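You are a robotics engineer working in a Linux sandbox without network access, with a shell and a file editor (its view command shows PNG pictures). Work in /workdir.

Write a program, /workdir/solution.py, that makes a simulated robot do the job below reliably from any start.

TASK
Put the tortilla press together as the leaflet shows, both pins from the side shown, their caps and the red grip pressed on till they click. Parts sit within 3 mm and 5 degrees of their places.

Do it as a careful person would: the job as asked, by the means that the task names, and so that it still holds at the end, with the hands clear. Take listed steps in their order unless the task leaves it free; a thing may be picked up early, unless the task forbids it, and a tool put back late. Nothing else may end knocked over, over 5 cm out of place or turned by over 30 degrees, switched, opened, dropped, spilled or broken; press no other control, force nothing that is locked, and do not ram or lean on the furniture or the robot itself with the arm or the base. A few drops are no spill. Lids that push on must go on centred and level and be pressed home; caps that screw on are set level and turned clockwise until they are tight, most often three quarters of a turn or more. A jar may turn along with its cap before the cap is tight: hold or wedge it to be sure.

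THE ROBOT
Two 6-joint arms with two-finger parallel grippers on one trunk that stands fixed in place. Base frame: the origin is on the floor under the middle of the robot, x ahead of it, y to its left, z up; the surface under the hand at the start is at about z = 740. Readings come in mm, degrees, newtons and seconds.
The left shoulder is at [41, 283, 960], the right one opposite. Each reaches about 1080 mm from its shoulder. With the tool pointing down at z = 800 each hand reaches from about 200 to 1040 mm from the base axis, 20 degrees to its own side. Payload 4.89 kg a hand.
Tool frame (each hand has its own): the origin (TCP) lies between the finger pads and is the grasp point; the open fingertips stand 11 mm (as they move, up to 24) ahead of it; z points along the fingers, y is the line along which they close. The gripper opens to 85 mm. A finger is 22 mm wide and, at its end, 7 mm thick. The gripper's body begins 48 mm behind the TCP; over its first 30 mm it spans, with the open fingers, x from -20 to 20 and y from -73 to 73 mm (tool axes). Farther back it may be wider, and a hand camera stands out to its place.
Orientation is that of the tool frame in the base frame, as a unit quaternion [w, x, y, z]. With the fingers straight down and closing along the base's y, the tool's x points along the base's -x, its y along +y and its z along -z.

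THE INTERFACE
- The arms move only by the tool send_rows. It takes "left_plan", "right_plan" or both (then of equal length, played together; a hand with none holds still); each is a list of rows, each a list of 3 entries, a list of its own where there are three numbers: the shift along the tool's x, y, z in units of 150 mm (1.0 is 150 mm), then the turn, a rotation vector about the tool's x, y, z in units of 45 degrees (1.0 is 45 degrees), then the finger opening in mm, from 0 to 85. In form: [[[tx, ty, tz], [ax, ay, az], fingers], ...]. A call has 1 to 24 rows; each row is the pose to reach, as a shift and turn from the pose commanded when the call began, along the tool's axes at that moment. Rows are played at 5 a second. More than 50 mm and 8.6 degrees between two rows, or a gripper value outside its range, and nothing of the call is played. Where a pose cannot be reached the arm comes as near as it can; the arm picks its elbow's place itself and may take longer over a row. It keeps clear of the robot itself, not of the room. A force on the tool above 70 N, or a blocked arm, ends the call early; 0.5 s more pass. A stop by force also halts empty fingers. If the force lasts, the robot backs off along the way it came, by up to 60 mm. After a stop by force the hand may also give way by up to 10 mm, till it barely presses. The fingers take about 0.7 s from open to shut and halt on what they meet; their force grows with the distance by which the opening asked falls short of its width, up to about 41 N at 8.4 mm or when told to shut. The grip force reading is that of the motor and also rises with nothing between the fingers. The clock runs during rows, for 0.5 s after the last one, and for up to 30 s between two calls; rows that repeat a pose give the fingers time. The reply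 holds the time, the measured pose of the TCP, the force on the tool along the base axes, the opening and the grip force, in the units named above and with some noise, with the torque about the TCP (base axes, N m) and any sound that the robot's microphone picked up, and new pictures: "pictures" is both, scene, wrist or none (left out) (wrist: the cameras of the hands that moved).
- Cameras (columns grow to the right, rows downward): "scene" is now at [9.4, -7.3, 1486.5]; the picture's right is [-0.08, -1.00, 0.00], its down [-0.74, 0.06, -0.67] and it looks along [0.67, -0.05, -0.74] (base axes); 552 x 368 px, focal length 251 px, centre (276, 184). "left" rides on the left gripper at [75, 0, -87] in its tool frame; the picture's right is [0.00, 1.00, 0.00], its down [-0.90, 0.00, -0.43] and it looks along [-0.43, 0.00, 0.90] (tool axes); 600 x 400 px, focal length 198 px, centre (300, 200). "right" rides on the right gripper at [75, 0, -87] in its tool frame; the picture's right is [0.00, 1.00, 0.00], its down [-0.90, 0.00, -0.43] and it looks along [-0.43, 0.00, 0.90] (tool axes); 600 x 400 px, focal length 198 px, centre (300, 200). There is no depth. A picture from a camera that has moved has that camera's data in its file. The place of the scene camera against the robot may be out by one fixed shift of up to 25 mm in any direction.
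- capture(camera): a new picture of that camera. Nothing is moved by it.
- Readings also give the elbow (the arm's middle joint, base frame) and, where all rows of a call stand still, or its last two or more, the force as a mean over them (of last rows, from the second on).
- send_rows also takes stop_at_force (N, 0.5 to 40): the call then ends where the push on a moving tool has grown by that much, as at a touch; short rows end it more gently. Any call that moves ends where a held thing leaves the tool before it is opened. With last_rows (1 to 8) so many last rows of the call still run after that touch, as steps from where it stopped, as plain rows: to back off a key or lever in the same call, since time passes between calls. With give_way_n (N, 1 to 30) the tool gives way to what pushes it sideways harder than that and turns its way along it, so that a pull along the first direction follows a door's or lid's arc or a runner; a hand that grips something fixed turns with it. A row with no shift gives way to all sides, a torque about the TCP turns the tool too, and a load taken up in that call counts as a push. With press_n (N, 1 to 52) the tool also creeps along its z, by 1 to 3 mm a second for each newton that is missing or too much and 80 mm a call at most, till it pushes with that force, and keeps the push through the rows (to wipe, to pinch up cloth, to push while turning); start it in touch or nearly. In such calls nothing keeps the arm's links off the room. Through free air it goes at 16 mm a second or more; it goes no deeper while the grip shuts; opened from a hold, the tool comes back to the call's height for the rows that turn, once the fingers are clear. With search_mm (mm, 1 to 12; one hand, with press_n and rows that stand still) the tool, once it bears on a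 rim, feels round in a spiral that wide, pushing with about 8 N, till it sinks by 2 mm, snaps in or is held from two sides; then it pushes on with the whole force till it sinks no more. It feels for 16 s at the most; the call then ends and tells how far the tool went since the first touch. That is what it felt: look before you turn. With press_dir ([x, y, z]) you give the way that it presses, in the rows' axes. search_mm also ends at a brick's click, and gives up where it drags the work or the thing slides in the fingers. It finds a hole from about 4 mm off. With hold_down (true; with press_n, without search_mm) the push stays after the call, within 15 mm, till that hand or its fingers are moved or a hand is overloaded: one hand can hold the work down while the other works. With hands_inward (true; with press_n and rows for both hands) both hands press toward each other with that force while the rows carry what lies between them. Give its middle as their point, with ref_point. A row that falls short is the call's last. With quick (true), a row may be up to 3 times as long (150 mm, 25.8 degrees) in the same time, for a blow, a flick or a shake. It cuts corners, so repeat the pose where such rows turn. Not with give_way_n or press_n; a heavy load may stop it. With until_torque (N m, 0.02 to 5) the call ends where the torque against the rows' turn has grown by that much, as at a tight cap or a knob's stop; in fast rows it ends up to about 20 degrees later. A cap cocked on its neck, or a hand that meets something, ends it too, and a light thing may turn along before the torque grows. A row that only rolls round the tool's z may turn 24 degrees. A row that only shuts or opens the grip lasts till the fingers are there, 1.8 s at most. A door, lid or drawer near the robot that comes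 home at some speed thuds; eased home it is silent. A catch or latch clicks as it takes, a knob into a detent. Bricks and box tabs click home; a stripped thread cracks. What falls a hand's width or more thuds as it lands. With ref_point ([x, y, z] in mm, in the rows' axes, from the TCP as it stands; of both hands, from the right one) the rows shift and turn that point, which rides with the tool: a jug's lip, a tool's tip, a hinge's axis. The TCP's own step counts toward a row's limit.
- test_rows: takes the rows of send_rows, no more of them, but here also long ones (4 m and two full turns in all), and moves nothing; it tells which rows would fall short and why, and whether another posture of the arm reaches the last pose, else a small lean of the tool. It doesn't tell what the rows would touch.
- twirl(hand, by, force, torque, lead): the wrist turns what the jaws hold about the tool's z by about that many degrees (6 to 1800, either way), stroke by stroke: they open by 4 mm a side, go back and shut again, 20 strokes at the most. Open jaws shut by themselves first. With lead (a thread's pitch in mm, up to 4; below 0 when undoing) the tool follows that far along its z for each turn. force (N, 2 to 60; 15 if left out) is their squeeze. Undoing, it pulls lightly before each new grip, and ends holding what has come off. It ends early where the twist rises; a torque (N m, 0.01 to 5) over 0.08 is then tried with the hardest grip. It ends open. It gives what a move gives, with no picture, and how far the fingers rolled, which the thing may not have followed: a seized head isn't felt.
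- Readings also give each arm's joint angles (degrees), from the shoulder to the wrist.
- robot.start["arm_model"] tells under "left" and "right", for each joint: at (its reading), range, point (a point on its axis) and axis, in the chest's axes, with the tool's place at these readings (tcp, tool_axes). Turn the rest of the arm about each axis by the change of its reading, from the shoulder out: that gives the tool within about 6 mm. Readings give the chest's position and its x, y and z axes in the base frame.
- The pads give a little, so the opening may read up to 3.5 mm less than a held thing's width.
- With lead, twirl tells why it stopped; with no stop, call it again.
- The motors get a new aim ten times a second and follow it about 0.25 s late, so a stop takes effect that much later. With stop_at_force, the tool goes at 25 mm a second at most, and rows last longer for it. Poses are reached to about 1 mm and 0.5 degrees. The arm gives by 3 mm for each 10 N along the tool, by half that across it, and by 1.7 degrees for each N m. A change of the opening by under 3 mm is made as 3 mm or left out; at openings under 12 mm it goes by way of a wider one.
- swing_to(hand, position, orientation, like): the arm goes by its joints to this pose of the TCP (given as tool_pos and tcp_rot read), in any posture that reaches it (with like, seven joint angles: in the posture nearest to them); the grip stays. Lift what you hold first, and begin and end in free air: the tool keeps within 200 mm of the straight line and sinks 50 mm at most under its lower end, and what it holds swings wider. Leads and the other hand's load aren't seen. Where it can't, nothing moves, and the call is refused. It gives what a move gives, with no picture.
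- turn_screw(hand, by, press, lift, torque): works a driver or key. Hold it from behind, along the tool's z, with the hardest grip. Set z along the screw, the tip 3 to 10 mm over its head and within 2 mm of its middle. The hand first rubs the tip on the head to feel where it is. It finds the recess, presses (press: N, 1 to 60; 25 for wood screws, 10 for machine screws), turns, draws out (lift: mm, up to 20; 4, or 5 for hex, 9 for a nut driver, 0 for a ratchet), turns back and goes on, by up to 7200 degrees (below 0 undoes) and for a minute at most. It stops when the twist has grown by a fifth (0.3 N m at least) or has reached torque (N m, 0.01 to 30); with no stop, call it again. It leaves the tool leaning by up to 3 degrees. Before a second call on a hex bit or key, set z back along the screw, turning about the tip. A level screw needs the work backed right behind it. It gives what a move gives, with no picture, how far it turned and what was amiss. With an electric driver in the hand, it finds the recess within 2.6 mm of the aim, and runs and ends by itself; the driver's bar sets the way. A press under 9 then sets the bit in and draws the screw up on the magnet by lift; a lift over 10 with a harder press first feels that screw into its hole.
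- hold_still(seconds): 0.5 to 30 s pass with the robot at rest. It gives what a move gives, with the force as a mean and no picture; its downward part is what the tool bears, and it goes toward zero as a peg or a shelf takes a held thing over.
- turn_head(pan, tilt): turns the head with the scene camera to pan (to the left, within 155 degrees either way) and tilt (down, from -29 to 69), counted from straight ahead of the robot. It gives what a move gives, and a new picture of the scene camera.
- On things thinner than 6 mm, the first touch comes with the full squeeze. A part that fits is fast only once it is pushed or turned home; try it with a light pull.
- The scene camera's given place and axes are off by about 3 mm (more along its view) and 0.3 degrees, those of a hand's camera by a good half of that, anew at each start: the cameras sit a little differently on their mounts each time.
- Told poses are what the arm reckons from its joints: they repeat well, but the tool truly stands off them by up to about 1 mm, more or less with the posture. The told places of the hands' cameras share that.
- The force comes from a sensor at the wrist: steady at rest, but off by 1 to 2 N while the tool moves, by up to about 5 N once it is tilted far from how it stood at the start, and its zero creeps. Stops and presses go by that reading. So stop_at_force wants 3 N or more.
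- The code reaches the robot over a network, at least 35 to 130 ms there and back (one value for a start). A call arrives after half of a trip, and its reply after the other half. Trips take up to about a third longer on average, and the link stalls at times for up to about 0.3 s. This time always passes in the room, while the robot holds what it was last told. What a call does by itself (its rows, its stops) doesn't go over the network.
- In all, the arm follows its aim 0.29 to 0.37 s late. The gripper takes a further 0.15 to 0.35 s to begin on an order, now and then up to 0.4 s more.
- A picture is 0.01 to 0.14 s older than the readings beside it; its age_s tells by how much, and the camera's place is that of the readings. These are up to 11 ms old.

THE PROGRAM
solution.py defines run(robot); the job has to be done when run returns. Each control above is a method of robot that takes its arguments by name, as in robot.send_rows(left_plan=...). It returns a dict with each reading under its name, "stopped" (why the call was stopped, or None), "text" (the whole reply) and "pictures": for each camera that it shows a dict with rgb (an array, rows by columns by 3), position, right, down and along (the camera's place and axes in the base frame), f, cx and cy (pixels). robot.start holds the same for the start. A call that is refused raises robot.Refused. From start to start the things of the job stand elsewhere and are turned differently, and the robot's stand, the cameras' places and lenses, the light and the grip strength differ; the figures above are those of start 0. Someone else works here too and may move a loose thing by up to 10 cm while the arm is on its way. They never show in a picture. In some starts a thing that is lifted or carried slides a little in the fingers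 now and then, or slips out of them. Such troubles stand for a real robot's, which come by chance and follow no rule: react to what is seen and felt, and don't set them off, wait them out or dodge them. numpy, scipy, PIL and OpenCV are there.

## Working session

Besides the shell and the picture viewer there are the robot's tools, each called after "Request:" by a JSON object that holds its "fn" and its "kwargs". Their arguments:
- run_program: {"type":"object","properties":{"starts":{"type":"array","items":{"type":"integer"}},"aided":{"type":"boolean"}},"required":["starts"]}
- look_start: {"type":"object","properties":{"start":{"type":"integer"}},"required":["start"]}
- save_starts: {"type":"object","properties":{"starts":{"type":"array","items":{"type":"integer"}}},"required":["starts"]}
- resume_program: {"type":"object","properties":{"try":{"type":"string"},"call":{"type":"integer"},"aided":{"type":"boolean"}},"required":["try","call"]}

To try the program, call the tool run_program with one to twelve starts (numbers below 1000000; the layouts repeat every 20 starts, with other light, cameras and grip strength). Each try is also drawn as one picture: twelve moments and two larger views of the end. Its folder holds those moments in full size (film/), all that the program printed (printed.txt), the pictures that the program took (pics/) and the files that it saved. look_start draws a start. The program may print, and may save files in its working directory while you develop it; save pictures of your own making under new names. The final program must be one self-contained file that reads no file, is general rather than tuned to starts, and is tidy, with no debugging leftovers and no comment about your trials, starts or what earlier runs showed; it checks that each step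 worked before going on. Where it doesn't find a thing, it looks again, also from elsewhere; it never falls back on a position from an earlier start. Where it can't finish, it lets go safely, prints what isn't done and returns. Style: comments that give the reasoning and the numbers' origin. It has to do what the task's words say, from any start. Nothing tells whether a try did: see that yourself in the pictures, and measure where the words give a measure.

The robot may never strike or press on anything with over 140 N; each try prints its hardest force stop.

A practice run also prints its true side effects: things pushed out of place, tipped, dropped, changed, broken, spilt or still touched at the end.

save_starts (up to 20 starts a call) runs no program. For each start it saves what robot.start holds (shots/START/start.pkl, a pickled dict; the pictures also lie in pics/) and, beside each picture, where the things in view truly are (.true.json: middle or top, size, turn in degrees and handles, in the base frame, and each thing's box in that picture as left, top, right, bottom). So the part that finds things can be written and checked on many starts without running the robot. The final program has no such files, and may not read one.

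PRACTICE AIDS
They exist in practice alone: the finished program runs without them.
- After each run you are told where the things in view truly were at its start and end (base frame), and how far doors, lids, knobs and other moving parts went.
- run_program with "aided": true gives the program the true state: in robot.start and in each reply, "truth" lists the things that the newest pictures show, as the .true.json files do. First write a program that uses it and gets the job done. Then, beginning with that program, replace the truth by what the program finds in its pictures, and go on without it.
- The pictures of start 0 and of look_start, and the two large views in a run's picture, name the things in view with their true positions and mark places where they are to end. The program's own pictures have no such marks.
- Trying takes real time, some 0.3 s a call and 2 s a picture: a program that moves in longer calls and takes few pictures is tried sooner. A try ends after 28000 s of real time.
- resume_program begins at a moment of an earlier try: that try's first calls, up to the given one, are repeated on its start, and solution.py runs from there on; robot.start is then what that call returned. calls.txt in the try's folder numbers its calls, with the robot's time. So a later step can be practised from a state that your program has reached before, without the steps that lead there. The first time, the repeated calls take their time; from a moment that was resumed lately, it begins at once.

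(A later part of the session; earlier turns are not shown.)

```bash
cd /workdir && sed -n 1,420p src/e_job.py
```

```text
# ------------------------------------------------------------------ the parts

class Part:
    """A kind of part.

    grasp:  the tool's pose on it, in its frame; `side` tells the hand, and `widths` the finger gaps on it.
    rests:  how it may lie, over the table and but for a turn about the vertical.
    turns:  the turns about the vertical that a rough look can't tell apart.
    play:   how far it may shift and turn on its seat.
    """

    def __init__(self, name, shape, side, grasp, widths, rests, turns=(0,), play=(2, 1, 0.6, 15, 1.5, 1.5)):
        self.name, self.shape, self.side, self.grasp = name, shape, side, grasp
        self.widths, self.rests, self.turns, self.play = widths, rests, turns, play
        self.six_sided = widths[0] != widths[1]     # it may be held across its flats or its corners
        corners, along = np.vstack(shape.pieces), X if self.six_sided else Y
        self.middle = (corners.min(0) + corners.max(0)) / 2
        self.ends = np.array([corners.min(0) * along, corners.max(0) * along])


# With the TCP 18 mm over a part's axis the fingertips end 6 mm under it, clear of what it lies on.
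# The pin is held well back on its head, so that the fingers don't meet the fork before it is home.
# The lever lies on its board (22 mm) and the pins on their rest (15 mm), or else on the table.
THE_BASE = Part("base", BASE, None, None, (44, 44), [pose()], (0, 180))
THE_PLATE = Part("plate", PLATE, "left", upright((0, 0, 31), 270), (12, 12), [pose(), pose(23 * Z)],
                 play=(1, 1, 0.2, 0, 0, 1.5))
THE_LEVER = Part("lever", LEVER, "right", upright((0, -87, 18), 90), (16, 16), [pose(22 * Z), pose(10 * Z, X)],
                 play=(1, 1, 0.2, 0.1, 0, 1))
THE_PIN = Part("pin", PIN, "right", upright((12, 0, 18), 180), (16, 18.5), [pose(15 * Z), pose(8 * Z, -5 * Y)])
THE_CAP = Part("cap", CAP, "left", upright((5, 0, 17.5), 0), (16, 18.5), [pose(8 * Z)], range(0, 360, 45))
THE_GRIP = Part("grip", GRIP, "right", upright((5, 0, 18), 0), (23, 26.6), [pose(11.5 * Z)], (0, 180))

# In the leaflet's order: each part with its seat in the base's frame.
SEATS = {"plate": (THE_PLATE, pose(23 * Z)),
         "plate's pin": (THE_PIN, pose(LOW + 22 * X)),
         "plate's cap": (THE_CAP, pose(LOW - 31 * X, 180 * Z)),
         "lever": (THE_LEVER, pose(TALL)),
         "lever's pin": (THE_PIN, pose(TALL + 22 * X)),
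         "lever's cap": (THE_CAP, pose(TALL - 31 * X, 180 * Z)),
         "grip": (THE_GRIP, pose(TALL - 200 * Y, -90 * Z))}

CRUISE = 115        # the TCP over the table on the way: what it holds then clears the tall fork (68 mm)
SHAKE = (0.3, 0.3, 0.3, 0.05, 0.05, 0.05)       # the play of one hand's pictures against each other


def pusher(T, lean):
    """The tool that pushes with its shut fingertips on the origin of T, along T's -x.

    It leans back, out of the other hand's way; its camera is then on top and looks along the push.
    """
    return T @ pose(turn=lean * Y) @ upright((0, 0, 0), 180) @ pose((-9.5, 0, -22.5))


# ------------------------------------------------------------------ the job

class Job:
    def __init__(self, robot):
        self.left, self.right = Hand(robot, "left"), Hand(robot, "right")
        self.left.other, self.right.other = self.right, self.left
        self.hands = {"left": self.left, "right": self.right}
        self.table = 740.0      # as told; the base's first fit checks it
        self.base = None        # the base's pose as last seen
        self.placed = False     # whether it stands where it can be worked on
        self.mounted = {}       # by name: where a part was last seen on the press, in the base's frame
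        self.fast = set()       # the names of the parts that a click has fastened
        self.handled = None     # the name of the part that was last taken
        self.source = None      # where that part lay on the table
        self.clicks = 0         # the clicks that had been heard by then
        self.overview, self.emptied = [], []        # pictures of the table, and places in them that are bare by now
        self.tries = collections.Counter()

    # ---- getting about

    def travel(self, hand, goal, opening=None):
        """Go to a goal, over all that stands on the table unless the goal is close by."""
        hand.opening = hand.opening if opening is None else opening
        if norm((goal - hand.aim)[:2, 3]) < 20:
            hand.move(goal)
        else:
            height = max(self.table + CRUISE, goal[2, 3])
            hand.move(raised(hand.aim, max(height - hand.aim[2, 3], 0)), raised(goal, height - goal[2, 3]), goal)

    def park(self, hand):
        self.travel(hand, upright((480, 340 * hand.outward, self.table + 200)))

    def look_down(self, hand, point, camera_side=180):
        """A picture from 150 mm over a point, or from as near as the arm gets without a full stretch."""
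        out = point[:2] - hand.shoulder
        place = hand.shoulder + out * min(860 / norm(out), 1)
        self.travel(hand, upright((*place, self.table + 150), camera_side), 85)
        return hand.look()

    def close_on(self, hand, part, tool, room):
        """Come down on a part with this much room beside each finger, and shut them on it."""
        self.travel(hand, raised(tool, 30), part.widths[1] + 2 * room)
        if hand.move(tool, touch=5) and hand.T[2, 3] - tool[2, 3] > 2.5:
            raise Trouble(f"the fingers met something at the {part.name}")
        hand.grip(0)
        if not part.widths[0] - 2 < hand.gap < part.widths[1] + 2:
            raise Trouble(f"the fingers missed the {part.name}")

    def let_go(self, hand):
        hand.grip(min(hand.gap + 12, 85))
        hand.move(raised(hand.aim, 30), step=15)

    def recover(self):
        """Lay what is held back where it came from, open the fingers and lift the hands."""
        for hand, _ in itertools.product(self.hands.values(), range(2)):    # twice, in case of a stop
            with contextlib.suppress(Trouble):
                if hand.part:
                    tool = self.source @ inv(hand.held)
                    with contextlib.suppress(Trouble):      # then it is set down where the hand is
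                        self.travel(hand, raised(tool, 25))
                    hand.move(raised(hand.aim, tool[2, 3] - 12 - hand.aim[2, 3]), touch=4)
                if hand.opening == 0 and hand.gap > 5:
                    self.let_go(hand)
                self.park(hand)

    # ---- looking

    def calibrate(self, hand):
        """Calibrate a camera, with the pads in front of bare table."""
        results = []
        for x, y, side in ((380, 200, 180), (380, 330, 180), (420, 250, 180 + 90 * hand.outward)):
            self.travel(hand, upright((x, y * hand.outward, self.table + 130), side), 85)
            results.append(hand.find_mount())
            if results[-1][0] > 0.7:
                break
        match, mount = max(results, key=lambda r: r[0])
        if match < 0.3:
            raise Trouble(f"the {hand.side} camera does not show its fingers")
        hand.mount, hand.calibrated = mount, True

    def survey(self):
        """Picture the whole table from above the leaflet's top (265 mm), each time from other places."""
        x, y = ((0, 0), (-40, 50), (-110, -60), (0, 130))[self.tries["survey"] % 4]
        self.tries["survey"] += 1
        self.overview, self.emptied = [], []
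        for ahead in (490, 760):
            for hand in self.hands.values():
                self.travel(hand, upright((ahead + x, (210 + y) * hand.outward, self.table + 290)), 85)
            self.overview += [hand.look() for hand in self.hands.values()]

    def press(self, slack=1.5):
        """The base and what is on it, as bodies by name."""
        if self.base is None:
            return {}
        base = Body(BASE, self.base, (slack, slack, 0.6, 0.1, 0.1, slack / 2))
        return {"base": base} | {name: Body(SEATS[name][0].shape, self.base @ T, SEATS[name][0].play, base)
                                 for name, T in self.mounted.items()}

    def refine(self, part, guess, views, turns):
        """The best fit of a part near a guess, out of its ways of resting and these turns about its middle."""
        others = [Body(b.shape, b.T) for b in self.press().values()]
        middle, bodies = carry(guess, part.middle), []
        for rest, turn in itertools.product(part.rests, turns):
            T = pose(self.table * Z, (heading(guess) + turn) * Z) @ rest
            # Along the line of sight the outline stays where it is.
            ray, shift = middle - views[-1].T[:3, 3], middle - carry(T, part.middle)
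            bodies.append(Body(part.shape, pose(shift - ray * shift[2] / ray[2]) @ T, (8, 8, 0.5, 0.1, 0.1, 15)))
            fit([bodies[-1], *others], [copy.copy(view) for view in views], 6)
        return max(bodies, key=lambda b: b.match)

    def recognise(self, part, view, around, radius):
        """The likeliest pose of a loose part in a view, with its merit (search score and match, up to 2)."""
        found = [(0, None)]
        alike = [body for body in self.press().values() if body.shape.colour == part.shape.colour]
        for score, T in view.search(part.shape, raised(part.rests[0], self.table), around, radius, alike):
            middle = carry(T, part.middle)
            gone = view in self.overview and any(norm(middle - place) < 25 for place in self.emptied)
            if score > 0.3 and not gone and self.hands[part.side or "left"].arm(upright(middle))[1] < 1100:
                body = self.refine(part, T, [view], part.turns)
                found.append((score + body.match, body.T))
        return max(found, key=lambda f: f[0])

    def spot(self, part):
        """Roughly where a loose part lies, by the overview."""
        merit, T = max((self.recognise(part, view, view.T[:3, 3] + 130 * X, 330) for view in self.overview),
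                       key=lambda f: f[0])
        if merit < 0.8:
            raise Trouble(f"no {part.name} is in sight")
        return T

    def find(self, hand, part):
        """Exactly where a loose part lies: from above it, and then from just over its grasp."""
        around = carry(self.spot(part), part.middle)
        views = [self.look_down(hand, around)]
        merit, T = self.recognise(part, views[0], around, 110)
        for _ in range(3):
            if merit < 0.8:
                break
            self.travel(hand, raised(self.tool_on(hand, part, T), 45), 60)
            views.append(hand.look(SHAKE))
            body = self.refine(part, T, views, [turn for turn in part.turns if turn % 90 == 0])
            # If it was moved in the meantime, the older pictures still fit but the newest doesn't.
            fit([still := Body(part.shape, body.T, (1, 1, 0.3, 0.1, 0.1, 1))], [copy.copy(views[-1])], 3)
            change, T = twist(inv(T) @ body.T), body.T
            if min(body.match, still.match) < 0.35:
                break
            if norm(change[:3]) < 8 and norm(change[3:]) < 20:
                return T
        raise Trouble(f"the {part.name} is not where it was")

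    def inspect(self, hand):
        """Look down on both forks and fit the whole press; see if the part last handled is on it."""
        self.park(hand.other)
        views = []
        for y in (15, 135):
            self.travel(hand, self.base @ upright((0, y, CRUISE + 10), 270), 85)
            views.append(hand.look(SHAKE))
        name, fits = self.handled, []
        # A pin or the grip may have been left part way on.
        for out in (0, 15, 30) if name and SEATS[name][0] in (THE_PIN, THE_GRIP) else (0,):
            if name:
                self.mounted[name] = SEATS[name][1] @ pose(out * X)
            fits.append(self.press(slack=8))
            fit(list(fits[-1].values()), [copy.copy(view) for view in views], 14)
            if fits[-1][name or "base"].match > 0.6:
                break
        bodies = max(fits, key=lambda f: f[name or "base"].match)
        base = bodies.pop("base")
        if base.match < 0.3:
            self.base = None
            raise Trouble("the base is not where it was")
        self.base = flat(base.T, self.table)
        for name, body in bodies.items():
            if body.match > 0.3:
                self.mounted[name] = flat(inv(base.T) @ body.T, SEATS[name][1][2, 3])
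            elif name not in self.fast:
                del self.mounted[name]

    def off(self, name):
        """By how much a part's ends are off their places: the most along the base's x, and along its y."""
        part, seat = SEATS[name]
        if name not in self.mounted:
            return np.full(2, np.inf)
        return np.abs(carry(self.mounted[name], part.ends) - carry(seat, part.ends)).max(0)[:2]

    def sight(self, hand, watched):
        """Measure how the part lies in the fingers, and the press beside it in the same pictures.

        The hand's own camera looks down on both; the other one, if it watches, adds the heights.
        """
        part = hand.part
        views = [hand.look()] + ([hand.other.look((1.5, 1.5, 1.5, 0.15, 0.15, 0.15))] if watched else [])
        bodies = self.press()
        # A six-sided part is taken across its corners; a smaller gap tells that it has rolled onto its flats.
        roll = pose(turn=30 * X * (part.six_sided and hand.gap < np.mean(part.widths)))
        # The pads leave it free to slide between them and to swing about the line that they close along.
        axes = np.abs(hand.held[:3, :3].T)
        play = np.r_[axes @ (4, 0.4, 4 if watched else 2), axes @ ((8, 10, 0.8) if watched else (0.5, 3, 0.8))]
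        fixed = [Body(b.shape, b.T) for b in bodies.values()]
        tries = []
        for x, z, swing in ((0, 0, 0), (0, 0, 15), (0, 0, -15), (0, -6, 0), (0, 6, 0), (-7, 0, 0), (7, 0, 0),
                            (0, 0, 30), (0, 0, -30)):
            slid = pose((x, 0, 18 + z), swing * Y) @ pose(-18 * Z)
            tries.append(Body(part.shape, hand.T @ slid @ hand.held @ roll, play))
            fit([tries[-1], *fixed], [copy.copy(view) for view in views])
            if tries[-1].match > 0.7:
                break
        held = max(tries, key=lambda b: b.match)
        fit([held, *bodies.values()], views, 5)
        if held.match < 0.3:
            raise Trouble(f"the {part.name} does not lie in the fingers as it should")
        if bodies["base"].match < 0.2:
            raise Trouble("the base is not where it was")
        self.base = flat(bodies["base"].T, self.table)
        hand.held = inv(hand.T) @ (level(held.T) if part.six_sided else held.T)
        return bodies

    # ---- the base

    def find_base(self):
        """Find the base in the overview; once the plate hides it, by the plate."""
        self.base = None
        if self.handled and (T := self.spot(THE_PLATE))[2, 3] > self.table + 12:
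            self.base = flat(T, self.table)
            return
        self.placed, T = False, self.spot(THE_BASE)
        bodies = [Body(BASE, T @ pose(turn=turn * Z), (10, 10, 5, 0.1, 0.1, 10)) for turn in THE_BASE.turns]
        for body in bodies:
            fit([body], self.overview, 5)
        T = max(bodies, key=lambda b: b.match).T
        if abs(T[2, 3] - self.table) > 2.5:     # more than the pictures' own error
            self.table = T[2, 3]
        self.base = flat(T, self.table)

    def clearance(self):
        """A function that tells how far points on the table lie from all things but the base."""
        xs, ys = np.arange(200, 1000, 4.), np.arange(-400, 400, 4.)
        shadow = Body(Shape("black", turned(Z, (0, 95), (23, 95)), box(-34, 34, -126, 128, 0, 70)), self.base)
        charts = [view.chart("any", xs, ys, self.table, [shadow]) for view in self.overview]
        taken = np.fmin.reduce(charts)
        local = carry(inv(self.base), np.stack(np.meshgrid(xs, ys, [self.table], indexing="ij"), -1)[:, :, 0])
        taken = np.where(np.isnan(taken), norm(local, axis=-1) > 200, taken > 0.6)
        distance = 4 * ndimage.distance_transform_edt(~ndimage.binary_opening(taken, np.ones((2, 2))))
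        return lambda p: ndimage.map_coordinates(distance, [(p[..., 0] - xs[0]) / 4, (p[..., 1] - ys[0]) / 4], order=1)

    def work_place(self):
        """Where to put the base: the straight slide and the turn on the spot that keep it best clear of all."""
        clear = self.clearance()
        # Circles (middle, radius) that cover the base with the fingers on a fork, and the hands' lanes to the low fork.
        body = np.array([[0, 0, 0, 83], [0, -95, 0, 36], [0, 97, 0, 36]])
        lanes = np.array([[x, -99, 0, 20] for x in (-100, -60, 60, 100, 125)])

        def room(T, circles):
            return (clear(carry(T, circles[:, :3])) - circles[:, 3]).min()

        turn, plans = wrap(-90 - heading(self.base)), []
        for x, y in itertools.product(range(460, 641, 15), range(-75, 76, 15)):
            shift = np.r_[(x, y) - self.base[:2, 3], 0]
            slide = min(room(pose(t * shift) @ self.base, body) + 20 * (1 - t) for t in np.linspace(0.15, 1, 10))
            spin = min(room(pose(shift) @ self.base @ pose(turn=t * turn * Z), body) for t in np.linspace(0, 1, 13))
            work = room(pose((x, y, self.table), -90 * Z), np.vstack([body, lanes]))
            plans.append((min(slide, spin, work, 30) + min(work, 60) / 5 - np.hypot(x - 540, y) / 30, x, y))
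        return np.array([*max(plans)[1:], self.table])

    def drag(self, hand, shift, turn):
        """Take the base by a fork's cheeks, slide it and turn it."""
        ways = []
        for hole, side in itertools.product((LOW, TALL), (90, 270)):
            path = [pose(t * shift) @ self.base @ pose(turn=t * turn * Z) @ upright(hole, side)
                    for t in np.linspace(0, 1, 8)]
            wrist = np.abs(np.unwrap([hand.wrist(T) for T in path], period=360)).max()
            stretch = max(hand.arm(T)[1] for T in path)
            # Within the arm's means, the fork that leads is best: the base then trails behind it.
            lead = (path[0] - self.base)[:3, 3] @ shift / 30
            ways.append((100 * (max(wrist - 168, 0) + max(stretch - 880, 0)) + wrist - lead, path))
        path = min(ways, key=lambda w: w[0])[1]
        self.close_on(hand, THE_BASE, path[0], room=11)
        hand.move(*path[1:])
        self.let_go(hand)

    def place_base(self):
        """Slide the base (2 kg, nothing to lift it by) in front of the robot, with the tall fork away from it.

        There the right hand reaches the pins' side of both forks, and the left hand the caps' side. The
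        fork creeps out of the pads by an eighth of the way, so it is taken anew after 55 mm or 30 degrees.
        """
        goal, facing = self.work_place(), heading(self.base)
        hand = self.left if self.base[1, 3] > 0 else self.right
        self.park(hand.other)
        for _ in range(24):
            around, self.base = self.base[:3, 3], None
            merit, T = self.recognise(THE_BASE, self.look_down(hand, around, heading(hand.aim)), around, 110)
            if merit < 0.8:
                raise Trouble("the base is not where it was")
            self.base = flat(T, self.table)
            shift = goal - self.base[:3, 3]
            facing = -90 if norm(shift) < 35 else facing
            turn = wrap(facing - heading(self.base))
            if norm(shift) < 20 and abs(turn) < 6:
                self.placed = True
                return
            shift, turn = shift * min(55 / norm(shift), 1), np.clip(turn, -30, 30)
            self.drag(hand, shift, turn)
            self.base = pose(shift) @ self.base
        raise Trouble("the base does not follow the hand")

    # ---- putting together

    def tool_on(self, hand, part, T):
        """The tool's pose on a part. Short of the wrist's stop, the fingers turn the part the rest of the way."""
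        wrist = hand.wrist(T @ part.grasp)
        return T @ part.grasp @ pose(turn=(wrist - np.clip(wrist, -171, 171)) * Z)

    def take(self, name):
        """Pick a part up, from the press if it lies there amiss, or else from the table."""
        part = SEATS[name][0]
        hand = self.hands[part.side]
        self.park(hand.other)
        if name in self.mounted:
            T = self.base @ self.mounted.pop(name)
        else:
            T = self.source = self.find(hand, part)
        self.handled, self.clicks = name, hand.clicks
        self.close_on(hand, part, self.tool_on(hand, part, T), room=8)
        hand.part, hand.held = part, inv(part.grasp)
        self.emptied.append(carry(T, part.middle))
        return hand

    def lay_in(self, name):
        """Lay the plate or the lever on the press, with its eye between its fork's cheeks."""
        hand, seat = self.take(name), SEATS[name][1]
        for _ in range(3):
            # 28 mm up, the eye is just over the cheeks.
            self.travel(hand, raised(self.base @ seat @ inv(hand.held), 28))
            tool = self.sight(hand, watched=False)["base"].T @ seat @ inv(hand.held)
            hand.move(raised(tool, 26))
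            hand.move(raised(tool, -4), touch=4)
            if hand.T[2, 3] - tool[2, 3] < 6:
                return self.let_go(hand)
        raise Trouble(f"the {name}'s eye does not enter the fork")

    def touch_with(self, hand, T, lean):
        """Bring the shut fingertips up against the origin of T, along its -x."""
        self.travel(hand, pusher(T @ pose(15 * X), lean), 0)
        hand.move(pusher(T, lean), touch=4)

    def slide_on(self, name, guide, way, short):
        """Slide a pin, a cap or the grip along its axis to its seat on the part `guide`.

        It engages `way` mm before its seat, and is on if it gets to within `short` mm of it. The other
        hand watches from the side; under a cap it backs the pin's head as well.
        """
        (part, seat), begun = SEATS[name], name in self.mounted
        target = self.base @ seat
        hand = self.take(name)

        def tool(*place, turn=0):
            return target @ pose(place, turn * Z) @ inv(hand.held)

        if begun:
            hand.move(tool(way + 5, 0, 0), step=8)
        if part is THE_PIN:
            self.travel(hand.other, pusher(target @ pose(-72 * X, 180 * Z), 50), 0)
        elif part is THE_CAP:
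            self.touch_with(hand.other, self.base @ SEATS[guide][1] @ pose(17 * X), 50)
        else:
            self.travel(hand.other, pusher(target @ pose((45, -75, 0), -90 * Z), 50), 0)
```

```bash
cd /workdir && sed -n 421,900p src/e_job.py
```

```text
        watching = hand.other.aim
        # The pin is shown to the watching hand aslant and clear of the fork, so that any sag shows.
        place, turn = ((way + 30, 0, 10), 50) if part is THE_PIN else ((way + 16, 0, 0), 0)
        self.travel(hand, tool(*place, turn=turn))
        # A part finds its way in from 2 mm off, but the grip from only 1 mm too low.
        for y, z in ((0, 0.3), (0, 1.8), (1.8, 0.3), (-1.8, 0.3), (0, -1.5)):
            guided = self.sight(hand, watched=True)[guide].T
            target = level(guided @ (inv(SEATS[guide][1]) if guide in SEATS else np.eye(4)) @ seat)
            if part is THE_PIN:     # the pin's hand would meet the watching one with its camera
                hand.other.move(watching @ pose(-110 * Z))
            hand.move(tool(place[0], y, z), tool(way + 5, y, z), step=15)
            if hand.feel(tool(0, y, z)) < short:
                return self.let_go(hand)
            hand.move(tool(place[0], y, z), tool(*place, turn=turn), step=8)
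            hand.other.move(watching)
        raise Trouble(f"the {name} does not go on")

    def press_home(self, name, backing, lean):
        """Push a cap or the grip on till it clicks, against the other hand at `backing` (base's frame).

        The base alone would slide at 7 N. The arms give by 3 mm for each 10 N, so each step of 1.5 mm
        adds 5 N; a push fit takes 45 N at most.
        """
        part = SEATS[name][0]
        hand = self.hands[part.side]
        ways = {}
        for h, T in ((hand, self.mounted[name] @ pose(part.ends[1])), (hand.other, backing)):
            self.touch_with(h, self.base @ T, lean)
            ways[h] = -(self.base @ T)[:3, 0]
        starts, rest = {h: h.aim for h in ways}, {h: h.force for h in ways}
        for step in np.arange(1.5, 30, 1.5):
            if hand.clicks > self.clicks or max((rest[h] - h.force) @ way for h, way in ways.items()) > 54:
                break
            play({h: [pose(step * way) @ starts[h]] * 2 for h, way in ways.items()})
        play({h: h.route([pose(-8 * way) @ starts[h]], 4) for h, way in ways.items()})
        if hand.clicks == self.clicks:
            raise Trouble(f"the {name} did not click")
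        self.fast |= set(itertools.takewhile(lambda n: n != name, SEATS)) | {name}

    def centre(self, name):
        """The hinges have play, 2.5 degrees either way: shutting the fingers on a part sets it straight."""
        part, seat = SEATS[name]
        hand = self.hands[part.side]
        self.park(hand.other)
        self.close_on(hand, part, self.base @ seat @ part.grasp, room=14)
        self.let_go(hand)

    def next_step(self):
        """The first thing in the leaflet's order that the last inspection found wanting."""
        def crooked(leaf, held_by):
            # Half the task's 3 mm at first; then more, so that a bias of the pictures can't hold the job up.
            return self.off(held_by)[0] > 1.5 + 0.5 * self.tries[self.centre, held_by]

        for leaf in ("plate", "lever"):
            pin, cap = f"{leaf}'s pin", f"{leaf}'s cap"
            if cap not in self.fast:
                # The pin's tip draws an eye into line from 2.2 mm off. If it fails twice, the eye is laid anew.
                if pin not in self.mounted and (
                        (self.off(leaf) > (6, 2.2)).any() or
                        self.tries[self.slide_on, pin] >= 2 * self.tries[self.lay_in, leaf] > 0):
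                    return self.lay_in, leaf
                if cap in self.mounted:
                    return self.press_home, cap, SEATS[pin][1] @ pose(17 * X), 50
                if self.off(pin)[0] > 10:
                    return self.slide_on, pin, "base", 55, 8
                return self.slide_on, cap, pin, 11, 5
            if list(self.mounted)[-1] == cap and crooked(leaf, leaf):
                return self.centre, leaf
        if "grip" not in self.mounted:
            return self.slide_on, "grip", "lever", 50, 25
        if "grip" not in self.fast:
            return self.press_home, "grip", pose((0, 115, 48), 90 * Z), 15
        if crooked("lever", "grip"):
            return self.centre, "grip"
        return None

    def work(self):
        """Carry on with the job from whatever state it is in."""
        for hand in self.hands.values():
            if not hand.calibrated:
                self.calibrate(hand)
        self.survey()
        if self.base is None or not self.placed:
            self.find_base()
        if not self.placed:
            self.place_base()
            self.survey()
        while True:
            self.inspect(self.hands[SEATS[self.handled or "plate"][0].side])
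            step = self.next_step()
            if step is None or self.tries[step[:2]] == 6:
                return
            self.tries[step[:2]] += 1
            step[0](*step[1:])


def run(robot):
    job = Job(robot)
    for _ in range(16):
        try:
            job.work()
            break
        except Trouble as trouble:
            print(f"Looking again: {trouble}.")
            job.recover()
    job.recover()
    # The grip hides the lever's end, and tells for it.
    undone = [name for name in SEATS if name not in job.fast or name != "lever" and job.off(name).max() > 3]
    print("Not done: " + ", ".join(undone) + "." if undone else "The press is put together.")
```

```bash
cd /workdir && ls runs | tail -20; grep -v "^  \(recognise\|refine\|off\|mount\)" runs/019_start28/log.txt | cut -c1-260 | sed -n 1,200p | tail -150
```

```text
015_start3
016_start7
017_start1
017_start2
017_start7
017_start9
018_start7
019_start26
019_start28
019_start30
019_start31
019_start32
019_start33
019_start34
019_start35
019_start36
019_start37
019_start38
019_start39
020_start36
  fit 87 find [34] pin 0.86 e [ 0.8 -0.9  0. ] -0.4 t90
   284s #151 close_on r [ 740.  -223.4  773.1] F [0.3 0.3 0.9] gap 34.1  
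   286s #152 close_on r [ 739.9 -223.4  773.2] F [0.1 0.6 1. ] gap 18.5  
  fit 90 sight [35, 36] pin 0.69 e [ 0.8 -0.1 -0.8] 95.8 t91 | base 0.53 e [-0.3 -0.5 -0.9] -0.1 t0 | plate 0.65 e [-0.1 -1.5 -0.3] -0.6 t0
  slid [ 0.4  0.1  0.3  0.1 -0.9  0.3] gap 18.0
  feel ... 50(1 -3 0) ............ 18(1 -2 -0) . 13(1 -2 -2) .... 0(1 1 -2) . short 0.7 aside [ 0.4 -0.7  0.7]
   341s #184 let_go r [394.5 -65.3 791.5] F [0.2 0.1 0.3] gap 30.4  
  fit 91 inspect [37, 38] base 0.61 e [ 0.3 -0.4 -0.1] -0.1 t0 | plate 0.94 e [-0.1 -1.3  0.5] -0.5 t0 | pin 0.92 e [ 0.1 -0.8 -0. ] 88.0 t89
== ('slide_on', "plate's cap") 355s #190 cpu 16
  fit 144 find [40] cap 0.94 e [ 0.2 -0.2  0.2] -0.2 t90
   375s #197 close_on l [736.3 274.7 765.9] F [-0.1 -0.3  0.2] gap 34.8  
   377s #198 close_on l [736.3 274.7 766. ] F [-0.1 -0.5  0.5] gap 18.7  
   384s #200 touch_with r [397.7 -92.8 780.7] F [ 1.2  1.2 -1.1] gap 0.0 TOUCH 
  fit 154 sight [41, 42] cap 0.57 e [ 0.6 -0.6 -0.6] 85.4 t91 | base 0.40 e [ 1.7 -2.3  0. ] -0.0 t0 | plate 0.79 e [ 1.6 -2.3  0.6] -0.0 t0 | pin 0.60 e [ 1.2 -2.1  0.8] 91.1 t90
  slid [ 1.4  1.2 -2.2  0.3 -9.2  3.4] gap 16.1
  feel .... 4(1 -1 2)  1(4 0 2)  0(6 -1 3)  0(6 -1 3)  0(3 1 -1)  short 1.7 aside [-0.2  1.7  0.5]
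   409s #214 let_go l [388.2   4.1 789.2] F [0.2 0.1 0.3] gap 27.9  
  fit 155 inspect [43, 44] base 0.61 e [ 0.9 -0.6  0.1] -0.0 t0 | plate 0.94 e [ 0.5 -1.3  0.7] -0.3 t0 | pin 0.88 e [ 0.5 -0.4  1.1] 90.0 t90 | cap 0.79 e [ 0.5 -1.   1.2] 90.0 t90
== ('press_home', "plate's cap") 422s #220 cpu 23
   430s #222 touch_with l [387.9  34.3 780.5] F [-0.2 -1.7  0.6] gap 0.0 TOUCH 
   437s #224 touch_with r [398.1 -95.1 780. ] F [ 0.7  1.7 -1. ] gap 0.0 TOUCH 
   438s #225 press_home l [387.8  34.3 780.5] F [0.3 0.9 0.1] gap 0.0 r [398.3 -94.9 780. ] F [ 0.8 -0.8 -1.2] gap 0.0  
   440s #226 press_home l [388.5  33.9 780.7] F [-0.6  8.   0.1] gap 0.0 r [398.1 -94.6 780.2] F [ 1.2 -8.3 -1.1] gap 0.0  
   441s #227 press_home l [388.2  33.8 780.9] F [-1.1 11.5  0. ] gap 0.0 r [398.1 -94.3 780.3] F [  1.7 -12.   -1.4] gap 0.0  
   442s #228 press_home l [388.5  33.7 780.8] F [-2.1 18.3  0. ] gap 0.0 r [398.4 -94.1 780.6] F [  1.7 -15.7  -1.4] gap 0.0  
   443s #229 press_home l [388.5  33.4 781.1] F [-2.2 20.9 -0.1] gap 0.0 r [398.3 -93.4 780.6] F [  2.6 -20.5  -1.1] gap 0.0  ['heard: snap']
   445s #230 press_home l [387.5  42.4 781. ] F [ 0.2 -2.8 -0.1] gap 0.0 r [ 398.6 -103.1  780.2] F [ 1.2  2.6 -1.1] gap 0.0  
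  fit 156 inspect [45, 46] base 0.61 e [ 1.  -0.7  0.1] 0.2 t0 | plate 0.94 e [ 0.6 -0.2  0.7] -0.2 t0 | pin 0.90 e [ 0.6 -0.2  1.2] 90.1 t90 | cap 0.83 e [ 0.6 -1.4  1.2] 90.1 t90
== ('lay_in', 'lever') 459s #236 cpu 24
  fit 173 find [48] lever 0.88 e [-0.3 -0.8  0.1] -0.3 t90
   476s #243 close_on r [ 563.3 -264.5  780.6] F [-0.2  0.   1. ] gap 32.3  
   478s #244 close_on r [ 563.2 -264.6  780.7] F [-0.2 -0.1  1. ] gap 16.1  
   480s #245 travel r [ 561.3 -255.9  854.7] F [ 0.1  0.3 -0.5] gap 0.0 stopped in row 4 (right hand): the held thing left the tool; the commanded pose is now the measured one 
Looking again: the lever slipped out of the fingers.
  fit 174 inspect [53, 54] base 0.57 e [ 0.6 -0.7 -0.2] 0.2 t0 | plate 0.97 e [ 0.2 -0.4  0.3] -0.3 t0 | pin 0.90 e [ 0.2 -0.4  0.8] 89.9 t90 | cap 0.79 e [ 0.2 -1.3  0.8] 90.1 t90 | lever 0.12 e [-53.  244.4  33.8] -38.0 t90
== ('lay_in', 'lever') 508s #262 cpu 28
  fit 191 find [56] lever 0.72 e [ 0.8 -0.5 -0.9] -4.6 t90
   524s #269 close_on r [ 556.6 -259.3  780. ] F [-0.3  0.1  0.9] gap 32.3  
   526s #270 close_on r [ 556.6 -259.3  780. ] F [-0.6  0.8  1. ] gap 14.1  
  fit 201 sight [57] lever 0.39 e [ 2.8 -0.8 -7. ] -14.5 t90 | base 0.65 e [-0.3 -0.1 -0.3] 0.0 t0 | plate 0.97 e [-0.5  0.5  0.2] -0.5 t0 | pin 0.00 e [-378.6  139.4   17.7] -25.2 t90 | cap 0.00 e [-318.6 -310.5   24.7] -18.0 t90
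  slid [ 2.   0.7  6.3  0.   0.1 -0.3] gap 14.1
   542s #275 lay_in r [502.5 -21.7 817.1] F [-0.5  0.3 -0.4] gap 14.1  
   544s #276 let_go r [502.5 -21.7 817.1] F [-0.3  0.5  0.8] gap 26.0  
  fit 202 inspect [58, 59] base 0.59 e [ 0.6 -0.7 -0.1] 0.1 t0 | plate 0.96 e [ 0.2 -0.4  0.4] -0.4 t0 | pin 0.93 e [ 0.2 -0.4  0.9] 89.9 t90 | cap 0.79 e [ 0.1 -1.2  0.9] 90.0 t90 | lever 0.59 e [ 3.9 -0.8 -1.1] -89.5 t91
== ('slide_on', "lever's pin") 554s #282 cpu 33
  fit 219 find [61] pin 0.86 e [ 0.2 -1.4  0. ] -2.3 t90
   568s #289 close_on r [ 784.1 -200.8  773.4] F [0.  0.6 1.2] gap 34.3  
   570s #290 close_on r [ 784.1 -200.8  773.4] F [-0.3  0.4  1.1] gap 18.5  
  fit 229 sight [62, 63] pin 0.69 e [ 1.3 -0.4 -0.3] 95.6 t91 | base 0.37 e [ 0.1 -0.8 -0.4] -0.2 t0 | plate 0.82 e [-0.6 -0.3  0.2] -0.7 t0 | pin 0.51 e [-0.1 -0.3  0.6] 89.7 t90 | cap 0.84 e [ 0.4 -0.7  0.5] 89.7 t90 | lever 0.39 e [ 4.   0.1 -1.2] -89.3 t91
  slid [-0.1  0.   0.7 -0.1 -0.9  0.3] gap 18.0
  feel ....... 40(3 -2 0)  37(9 -0 1)  37(9 -1 0)  37(8 -1 0)  37(8 -1 0)  37(8 -1 0)  short 40.4 aside [  2.9 -40.3   0.1]
  fit 239 sight [64, 65] pin 0.68 e [ 1.3 -0.2 -0.6] 93.9 t91 | base 0.39 e [ 0.3 -0.6 -0.5] -0.1 t0 | plate 0.79 e [-0.4 -1.3  0. ] -0.6 t0 | pin 0.53 e [ 0.2 -0.6  0.4] 89.8 t90 | cap 0.82 e [0.3 0.1 0.4] 89.8 t90 | lever 0.35 e [ 3.5 -2.2 -1.6] -90.8 t91
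  slid [ 0.   0.1  0.7  0.2 -1.5  0.4] gap 18.0
  feel .. 52(3 0 -1) ..... 37(9 -0 1)  37(9 -0 1)  37(8 -0 1)  37(8 -1 1)  37(8 -1 1)  short 40.3 aside [  3.2 -40.2  -0.2]
  fit 249 sight [66, 67] pin 0.70 e [ 1.7 -0.8 -0.5] 99.0 t92 | base 0.40 e [ 0.3 -0.6 -0.5] -0.1 t0 | plate 0.78 e [-0.3 -1.1  0. ] -0.7 t0 | pin 0.48 e [-0.  -0.3  0.5] 89.7 t90 | cap 0.83 e [0.4 0.2 0.4] 89.8 t90 | lever 0.35 e [ 4.8 -2.1 -1.6] -90.8 t91
  slid [ 0.4  0.1  0.7  0.2 -2.8  0.5] gap 18.0
  feel .. 53(1 2 -0)  50(-2 2 -2) .. 43(-1 2 -1)  40(-0 2 -0)  38(7 2 0)  38(6 1 -1)  35(7 0 -0)  35(7 0 0)  35(6 -0 0)  short 37.5 aside [  1.7 -37.5  -0.2]
  fit 254 sight [68, 69] pin 0.81 e [0.9 0.4 0.3] 95.5 t93 | base 0.43 e [ 0.3 -0.5 -0.4] -0.2 t0 | plate 0.79 e [-0.3 -0.4  0.2] -0.8 t0 | pin 0.46 e [-0.8 -0.8  0.7] 89.6 t90 | cap 0.82 e [-0.1 -0.4  0.6] 89.7 t90 | lever 0.37 e [ 4.5 -2.2 -1.5] -90.8 t91
  slid [ 2.2  1.  -3.5  0.1 -6.4 -0.5] gap 16.1
  feel ... 50(6 -3 -1)  47(1 -2 -1)  45(1 -2 -1)  42(1 -3 -0)  40(2 -2 0)  37(7 -2 0)  37(7 -2 0)  37(7 -2 0)  37(7 -2 0)  37(6 -2 -0)  short 39.7 aside [  5.  -39.4   0. ]
  fit 256 sight [70, 71] pin 0.78 e [ 1.4 -0.2 -0.2] 89.5 t89 | base 0.37 e [ 0.5 -0.8 -0.3] -0.3 t0 | plate 0.79 e [-0.2 -0.3  0.3] -0.8 t0 | pin 0.50 e [-0.4 -1.   0.6] 89.6 t90 | cap 0.82 e [ 0.1 -0.4  0.6] 89.6 t90 | lever 0.42 e [ 4.8 -1.5 -1.3] -90.6 t91
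  slid [ 1.9  0.6 -3.2  0.  -6.4 -0.3] gap 16.1
  feel ........ 37(7 1 2)  37(7 1 2)  37(7 1 1)  37(7 1 1)  37(7 1 1)  short 39.3 aside [  3.7 -39.2   0.7]
Looking again: the lever's pin does not go on.
   754s #392 recover r [ 785.  -203.   774.9] F [ 0.3  1.2 -0.5] gap 16.1 TOUCH 
   756s #393 let_go r [ 785.  -203.1  775. ] F [ 0.2  1.2 -0.2] gap 28.8  
  fit 257 inspect [76, 77] base 0.58 e [ 0.8 -0.5 -0.2] 0.2 t0 | plate 0.96 e [ 0.4 -0.5  0.4] -0.3 t0 | pin 0.93 e [-0.3 -1.   0.9] 90.0 t90 | cap 0.87 e [-0.2 -0.8  0.9] 90.1 t90 | lever 0.48 e [ 4.8 -0.4 -1.2] -89.7 t91 | pin 0.00 e [199.7  16.6  24.8] 90.2
  fit 258 inspect [76, 77] base 0.58 e [ 0.8 -0.5 -0.2] 0.2 t0 | plate 0.96 e [ 0.4 -0.5  0.4] -0.3 t0 | pin 0.93 e [-0.3 -1.   0.9] 90.0 t90 | cap 0.87 e [-0.2 -0.8  0.9] 90.1 t90 | lever 0.48 e [ 4.8 -0.4 -1.2] -89.7 t91 | pin 0.00 e [201.1   1.7  24.8] 90.2
  fit 259 inspect [76, 77] base 0.58 e [ 0.8 -0.5 -0.2] 0.2 t0 | plate 0.96 e [ 0.4 -0.5  0.4] -0.3 t0 | pin 0.93 e [-0.3 -1.   0.9] 90.0 t90 | cap 0.87 e [-0.2 -0.8  0.9] 90.1 t90 | lever 0.48 e [ 4.8 -0.4 -1.2] -89.7 t91 | pin 0.00 e [202.5 -13.2  24.8] 90.2
== ('slide_on', "lever's pin") 781s #409 cpu 51
  fit 270 find [79] pin 0.77 e [ 0.8 -1.3 -1. ] 92.4 t91
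   796s #416 close_on r [ 784.8 -202.2  772.7] F [0.5 0.5 1. ] gap 34.3  
   798s #417 close_on r [ 784.9 -202.3  772.6] F [0.1 0.6 0.3] gap 16.1  
  fit 275 sight [80, 81] pin 0.75 e [ 0.7  1.  -0.1] 92.7 t91 | base 0.38 e [ 0.6 -0.4 -0.1] -0.1 t0 | plate 0.82 e [-0.2 -0.2  0.4] -0.7 t0 | pin 0.51 e [-0.2 -0.6  0.8] 89.8 t90 | cap 0.82 e [ 0.2 -0.2  0.8] 89.8 t90 | lever 0.45 e [ 4.9  0.5 -1. ] -89.4 t91
  slid [ 1.6  1.3 -2.2 -0.1 -1.9 -0.8] gap 16.1
  feel .. 53(3 1 3)  50(5 0 3)  48(-1 -1 3)  45(1 0 4) .. 38(5 1 2)  35(8 0 2)  35(8 -0 2)  35(8 -0 2)  35(8 -0 1)  short 38.2 aside [  3.7 -38.    2.5]
  fit 277 sight [82, 83] pin 0.79 e [1.  0.2 0. ] 99.9 t95 | base 0.39 e [ 0.4 -0.8 -0.2] -0.6 t0 | plate 0.81 e [-0.2 -0.8  0.3] -0.2 t0 | pin 0.50 e [-0.4 -0.2  0.8] 89.2 t90 | cap 0.81 e [-0.1 -0.7  0.7] 89.3 t90 | lever 0.34 e [ 4.1 -0.3 -1.2] -89.4 t91
  slid [ 3.6  1.1 -2.1 -0.  -7.3 -0.8] gap 16.1
  feel ... 50(4 1 -2)  47(0 0 -2)  45(-0 1 -2)  42(0 1 -2)  40(1 -2 -2)  37(5 0 0)  35(8 -0 1)  35(8 -0 1)  35(8 -1 1)  35(7 -1 0)  short 37.2 aside [  4.1 -37.   -0.8]
  fit 279 sight [84, 85] pin 0.74 e [ 0.8 -0.8 -0.4] 91.1 t90 | base 0.36 e [ 0.2 -1.3 -0. ] -0.2 t0 | plate 0.82 e [-0.3 -0.5  0.5] -3.8 t0 | pin 0.42 e [-0.5 -0.9  0.9] 88.6 t90 | cap 0.81 e [ 0.6 -0.3  0.8] 89.7 t90 | lever 0.36 e [ 4.5 -1.2 -1. ] -89.7 t91
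  slid [ 3.7  0.5 -2.  -0.2 -7.9 -0.4] gap 16.1
  feel ... 50(2 0 -1)  48(-0 2 -1)  45(1 2 -1) .. 38(4 1 -0) . 33(5 2 1) ...... 15(5 2 1) ... 5(1 3 0) ... short -0.7 aside [-0.6  0.6 -0.8]
   916s #487 let_go r [596.2 -47.7 812. ] F [ 0.8 -0.4  0.5] gap 28.8  
  fit 280 inspect [86, 87] base 0.51 e [ 1.2 -0.7 -0.2] 0.8 t0 | plate 0.96 e [ 0.9 -1.1  0.3] 0.3 t0 | pin 0.91 e [ 0.5 -1.   0.8] 89.5 t90 | cap 0.77 e [ 0.7 -0.8  0.8] 89.7 t90 | lever 0.40 e [12.8  1.  -1.2] -88.6 t91 | pin 0.71 e [ 1.3  0.3 -0.4] 88.4 t89
== ('slide_on', "lever's cap") 929s #493 cpu 57
  fit 317 find [89] cap 0.99 e [ 0.4 -0.   0. ] 0.2 t90
   949s #500 close_on l [706.5 315.7 766. ] F [ 0.6 -0.4  0.7] gap 34.3  
   951s #501 close_on l [706.5 315.7 766.2] F [ 0.7 -0.3  0.9] gap 18.5  
   958s #503 touch_with r [600.1 -71.5 804.5] F [ 2.2 -0.5 -0.6] gap 0.0  
  fit 319 sight [90, 91] cap 0.92 e [-0.  -1.3 -0.7] 171.9 t90 | base 0.27 e [-0.  -1.6 -0.5] 0.4 t0 | plate 0.84 e [-1.  -2.1  0.1] -0.3 t0 | pin 0.80 e [-0.5 -3.   0.3] 89.3 t90 | cap 0.72 e [-0.7 -1.9  0.2] 89.3 t90 | lever 0.48 e [11.5 -0.6 -1.8] -88.5 t91
  slid [-1.5 -0.1  1.  -0.1  2.1 -0. ] gap 18.5
  feel ..... 1(3 -1 -1)  0(3 -1 -1)  short 1.1 aside [-0.   1.1 -0.2]
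   977s #515 let_go l [587.6  27.6 815.1] F [-0.3 -0.8 -0.4] gap 29.9  
  fit 320 inspect [92, 93] base 0.57 e [ 1.6 -0.5 -0.2] -0.2 t0 | plate 0.96 e [ 1.3 -0.7  0.3] 0.3 t0 | pin 0.91 e [ 0.8 -0.7  0.8] 89.5 t90 | cap 0.83 e [ 0.9 -0.9  0.8] 89.8 t90 | lever 0.44 e [13.1  1.1 -1.2] -88.3 t91 | pin 0.71 e [1.5 0.4 0.5] 89.4 t90 |
== ('press_home', "lever's cap") 990s #521 cpu 64
   998s #523 touch_with l [584.5  55.3 804.1] F [ 0.7 -0.5  0. ] gap 0.0  
   1005s #525 touch_with r [600.8 -73.2 804.1] F [ 1.   1.2 -1.4] gap 0.0 TOUCH 
   1006s #526 press_home l [584.2  55.5 804.3] F [-0.1  2.1  0.5] gap 0.0 r [601.2 -72.6 804.1] F [ 0.8 -2.5 -1.3] gap 0.0  
   1007s #527 press_home l [585.   55.  804.4] F [-0.9  5.7  0.5] gap 0.0 r [601.  -72.9 804.3] F [ 1.9 -5.2 -1.5] gap 0.0  
   1008s #528 press_home l [584.9  54.9 804.6] F [-2.4 10.3 -0.1] gap 0.0 r [601.1 -72.5 804.6] F [ 2.3 -8.9 -1.6] gap 0.0  
   1009s #529 press_home l [584.8  54.5 805. ] F [-3.9 15.4  0.9] gap 0.0 r [601.2 -71.8 804.5] F [  1.8 -11.8  -1.4] gap 0.0  ['heard: snap']
   1011s #530 press_home l [583.6  62.7 804.6] F [ 0.9 -2.4  0.2] gap 0.0 r [602.2 -80.7 804.6] F [ 1.3  2.6 -1.5] gap 0.0  
  fit 321 inspect [94, 95] base 0.54 e [ 0.6 -0.7 -0.1] 0.7 t0 | plate 0.96 e [ 0.3 -0.9  0.5] 0.2 t0 | pin 0.91 e [ 0.8 -0.7  1. ] 89.3 t90 | cap 0.88 e [ 0.  -0.9  1. ] 89.7 t90 | lever 0.43 e [12.9  0.8 -1.1] -88.5 t91 | pin 0.75 e [1.5 0.7 0.8] 90.1 t90 | 
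== ('centre', 'lever') 1024s #535 cpu 64
   1038s #539 close_on r [506.3 -19.3 815.1] F [0.4 0.  0.8] gap 44.0  
   1040s #540 close_on r [506.3 -19.3 815.1] F [0.1 0.  1. ] gap 14.1  
   1042s #541 let_go r [506.2 -19.3 815.1] F [0.3 0.2 0.7] gap 26.0  
  fit 322 inspect [96, 97] base 0.52 e [ 0.7 -0.9 -0.1] 0.6 t0 | plate 0.97 e [ 0.4 -1.   0.4] 0.3 t0 | pin 0.94 e [ 0.9 -0.8  0.9] 89.2 t90 | cap 0.90 e [-0.1 -0.9  0.9] 89.6 t90 | lever 0.39 e [13.1  1.1 -1.1] -90.4 t91 | pin 0.76 e [1.8 0.4 0.7] 90.0 t90 | 
== ('slide_on', 'grip') 1056s #548 cpu 65
  fit 331 find [99] grip 0.98 e [-0.1 -0.5 -0.6] 0.1 t90
   1071s #555 close_on r [ 722.8 -300.7  769.5] F [0.5 0.3 0.8] gap 42.9  
   1073s #556 close_on r [ 722.8 -300.7  769.7] F [0.6 0.3 1.3] gap 25.3  
  fit 333 sight [100, 101] grip 0.90 e [ 1.2 -0.1 -0.7] 86.7 t90 | base 0.11 e [ 0.6 -0.3  0. ] 0.3 t0 | plate 0.73 e [ 0.9 -0.3  0.5] 0.3 t0 | pin 0.58 e [0.8 0.9 1.1] 89.0 t90 | cap 0.00 e [-0.1  0.2  1.1] 89.3 t90 | lever 0.58 e [13.   2.1 -0.9] -91.6 t91 |
Looking again: the base is not where it was.
   1099s #565 recover r [ 723.3 -300.8  769.4] F [0.2 0.5 0.7] gap 24.9 TOUCH 
   1101s #566 let_go r [ 723.3 -300.8  769.4] F [ 0.6 -0.1  0.5] gap 36.3  
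  fit 334 inspect [106, 107] base 0.55 e [ 0.5 -0.7 -0.4] 0.6 t0 | plate 0.98 e [ 0.2 -1.   0.1] 0.3 t0 | pin 0.99 e [ 0.8 -0.8  0.6] 89.2 t90 | cap 0.79 e [-0.  -0.6  0.6] 89.7 t90 | lever 0.35 e [12.7  1.  -1.4] -90.4 t91 | pin 0.78 e [1.7 0.7 0.4] 90.0 t90 
  fit 335 inspect [106, 107] base 0.55 e [ 0.5 -0.7 -0.4] 0.6 t0 | plate 0.98 e [ 0.2 -1.   0.1] 0.3 t0 | pin 0.99 e [ 0.8 -0.8  0.6] 89.2 t90 | cap 0.79 e [-0.  -0.6  0.6] 89.7 t90 | lever 0.35 e [12.7  1.1 -1.4] -90.4 t91 | pin 0.78 e [1.7 0.7 0.4] 90.0 t90 
  fit 336 inspect [106, 107] base 0.56 e [ 0.5 -0.7 -0.4] 0.6 t0 | plate 0.96 e [ 0.2 -1.   0.2] 0.1 t0 | pin 0.97 e [ 0.8 -0.8  0.7] 89.2 t90 | cap 0.79 e [-0.  -0.6  0.7] 89.7 t90 | lever 0.39 e [12.7  1.1 -1.4] -90.4 t91 | pin 0.78 e [1.7 0.7 0.4] 90.0 t90 
== ('slide_on', 'grip') 1127s #582 cpu 69
  fit 345 find [109] grip 0.99 e [ 0.  -0.  -0.6] 0.5 t90
   1140s #589 close_on r [ 722.9 -299.6  769.2] F [0.8 0.8 0.4] gap 42.5  
   1142s #590 close_on r [ 722.9 -299.5  769.3] F [0.7 0.5 1.4] gap 25.3  
  fit 347 sight [110, 111] grip 0.83 e [ 0.1  0.1 -0.5] 28.3 t90 | base 0.15 e [ 0.5 -0.3 -0. ] 0.4 t0 | plate 0.75 e [ 1.  -0.5  0.5] 0.3 t0 | pin 0.69 e [0.9 0.7 1. ] 89.0 t90 | cap 0.00 e [0.1 0.3 1.1] 89.5 t90 | lever 0.59 e [12.7  1.8 -1. ] -91.6 t91 | pi
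Looking again: the base is not where it was.
   1168s #599 recover r [ 723.2 -299.9  769.1] F [-0.2  0.4  1.4] gap 25.3 TOUCH 
   1170s #600 let_go r [ 723.2 -299.9  769.2] F [-0.3  0.1  0.8] gap 38.1  
  fit 348 inspect [116, 117] base 0.54 e [ 0.3 -0.8 -0.3] 0.7 t0 | plate 0.98 e [-0.1 -1.1  0.2] 0.2 t0 | pin 0.91 e [ 0.5 -0.8  0.7] 89.2 t90 | cap 0.76 e [-0.4 -0.6  0.7] 89.7 t90 | lever 0.34 e [12.4  1.2 -1.3] -90.6 t91 | pin 0.77 e [1.6 0.6 0.5] 89.9 t90 
  fit 349 inspect [116, 117] base 0.54 e [ 0.3 -0.8 -0.4] 0.7 t0 | plate 0.98 e [-0.1 -1.1  0.2] 0.2 t0 | pin 0.92 e [ 0.5 -0.8  0.7] 89.2 t90 | cap 0.76 e [-0.4 -0.6  0.7] 89.7 t90 | lever 0.34 e [12.4  1.2 -1.4] -90.6 t91 | pin 0.77 e [1.6 0.5 0.5] 89.9 t90 
  fit 350 inspect [116, 117] base 0.54 e [ 0.3 -0.8 -0.3] 0.7 t0 | plate 0.97 e [-0.1 -1.1  0.2] 0.3 t0 | pin 0.92 e [ 0.5 -0.8  0.7] 89.2 t90 | cap 0.76 e [-0.4 -0.6  0.7] 89.8 t90 | lever 0.37 e [12.5  1.1 -1.3] -90.4 t91 | pin 0.77 e [1.6 0.5 0.5] 89.9 t90 
== ('slide_on', 'grip') 1195s #616 cpu 73
  fit 359 find [119] grip 0.98 e [ 0.4 -0.5 -0.6] 0.5 t90
   1208s #623 close_on r [ 723.2 -299.9  769.7] F [0.4 0.6 0.9] gap 42.5  
   1210s #624 close_on r [ 723.4 -300.6  769.8] F [0.5 0.5 0.6] gap 25.3  
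  fit 361 sight [120, 121] grip 0.84 e [ 0.4 -0.3 -0.3] 59.7 t90 | base 0.16 e [ 0.5 -0.4  0. ] 0.3 t0 | plate 0.75 e [ 1.1 -0.5  0.5] 0.1 t0 | pin 0.64 e [0.9 0.7 1.1] 89.0 t90 | cap 0.00 e [-0.   0.3  1.1] 89.4 t90 | lever 0.63 e [12.7  1.7 -0.9] -91.6 t91 |
Looking again: the base is not where it was.
   1236s #633 recover r [ 723.9 -299.8  770. ] F [0.5 0.4 0.6] gap 25.3 TOUCH 
   1237s #634 let_go r [ 723.9 -299.8  770. ] F [0.2 0.3 0.2] gap 38.1  
  fit 362 inspect [126, 127] base 0.55 e [ 0.2 -0.5 -0.3] 0.7 t0 | plate 0.98 e [-0.1 -0.8  0.2] 0.3 t0 | pin 0.97 e [ 0.5 -0.5  0.7] 89.2 t90 | cap 0.81 e [-0.3 -0.4  0.7] 89.8 t90 | lever 0.37 e [12.3  1.4 -1.3] -90.6 t91 | pin 0.75 e [1.6 0.8 0.5] 89.8 t90 
  fit 363 inspect [126, 127] base 0.55 e [ 0.2 -0.5 -0.3] 0.7 t0 | plate 0.98 e [-0.1 -0.8  0.2] 0.3 t0 | pin 0.97 e [ 0.5 -0.5  0.7] 89.2 t90 | cap 0.81 e [-0.3 -0.4  0.7] 89.8 t90 | lever 0.37 e [12.3  1.4 -1.3] -90.6 t91 | pin 0.74 e [1.6 0.8 0.5] 89.7 t90 
  fit 364 inspect [126, 127] base 0.55 e [ 0.3 -0.5 -0.4] 0.7 t0 | plate 0.97 e [-0.1 -0.7  0.2] 0.1 t0 | pin 0.97 e [ 0.5 -0.5  0.7] 89.2 t90 | cap 0.81 e [-0.3 -0.4  0.7] 89.8 t90 | lever 0.41 e [12.3  1.2 -1.4] -90.5 t91 | pin 0.76 e [1.6 0.8 0.5] 89.7 t90 
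== ('slide_on', 'grip') 1263s #650 cpu 78
  fit 373 find [129] grip 0.98 e [ 0.1 -0.3 -0.6] -0.4 t90
   1276s #657 close_on r [ 724.1 -300.1  768.8] F [0.2 0.9 0. ] gap 43.1  
   1278s #658 close_on r [ 724.1 -300.1  769.1] F [0.4 0.9 0.6] gap 25.3  
  fit 375 sight [130, 131] grip 0.86 e [ 0.4  0.3 -0.9] 72.7 t90 | base 0.17 e [ 0.4 -0.   0. ] 0.4 t0 | plate 0.73 e [ 0.9 -0.2  0.5] 0.1 t0 | pin 0.57 e [0.8 1.2 1.1] 89.1 t90 | cap 0.00 e [-0.1  0.6  1.1] 89.5 t90 | lever 0.58 e [12.4  2.  -0.9] -91.7 t91 |
Looking again: the base is not where it was.
   1304s #667 recover r [ 724.2 -300.   769.1] F [ 0.5  0.4 -0.3] gap 25.3 TOUCH 
   1306s #668 let_go r [ 724.1 -300.   769.2] F [ 0.3  0.3 -0.9] gap 38.1  
  fit 376 inspect [136, 137] base 0.57 e [ 0.3 -0.6 -0.4] 0.7 t0 | plate 0.97 e [-0.1 -0.8  0.1] 0.3 t0 | pin 0.97 e [ 0.6 -0.7  0.6] 89.3 t90 | cap 0.82 e [-0.4 -0.5  0.7] 89.8 t90 | lever 0.40 e [12.1  1.5 -1.4] -90.7 t91 | pin 0.78 e [1.6 0.7 0.4] 89.7 t90 
```

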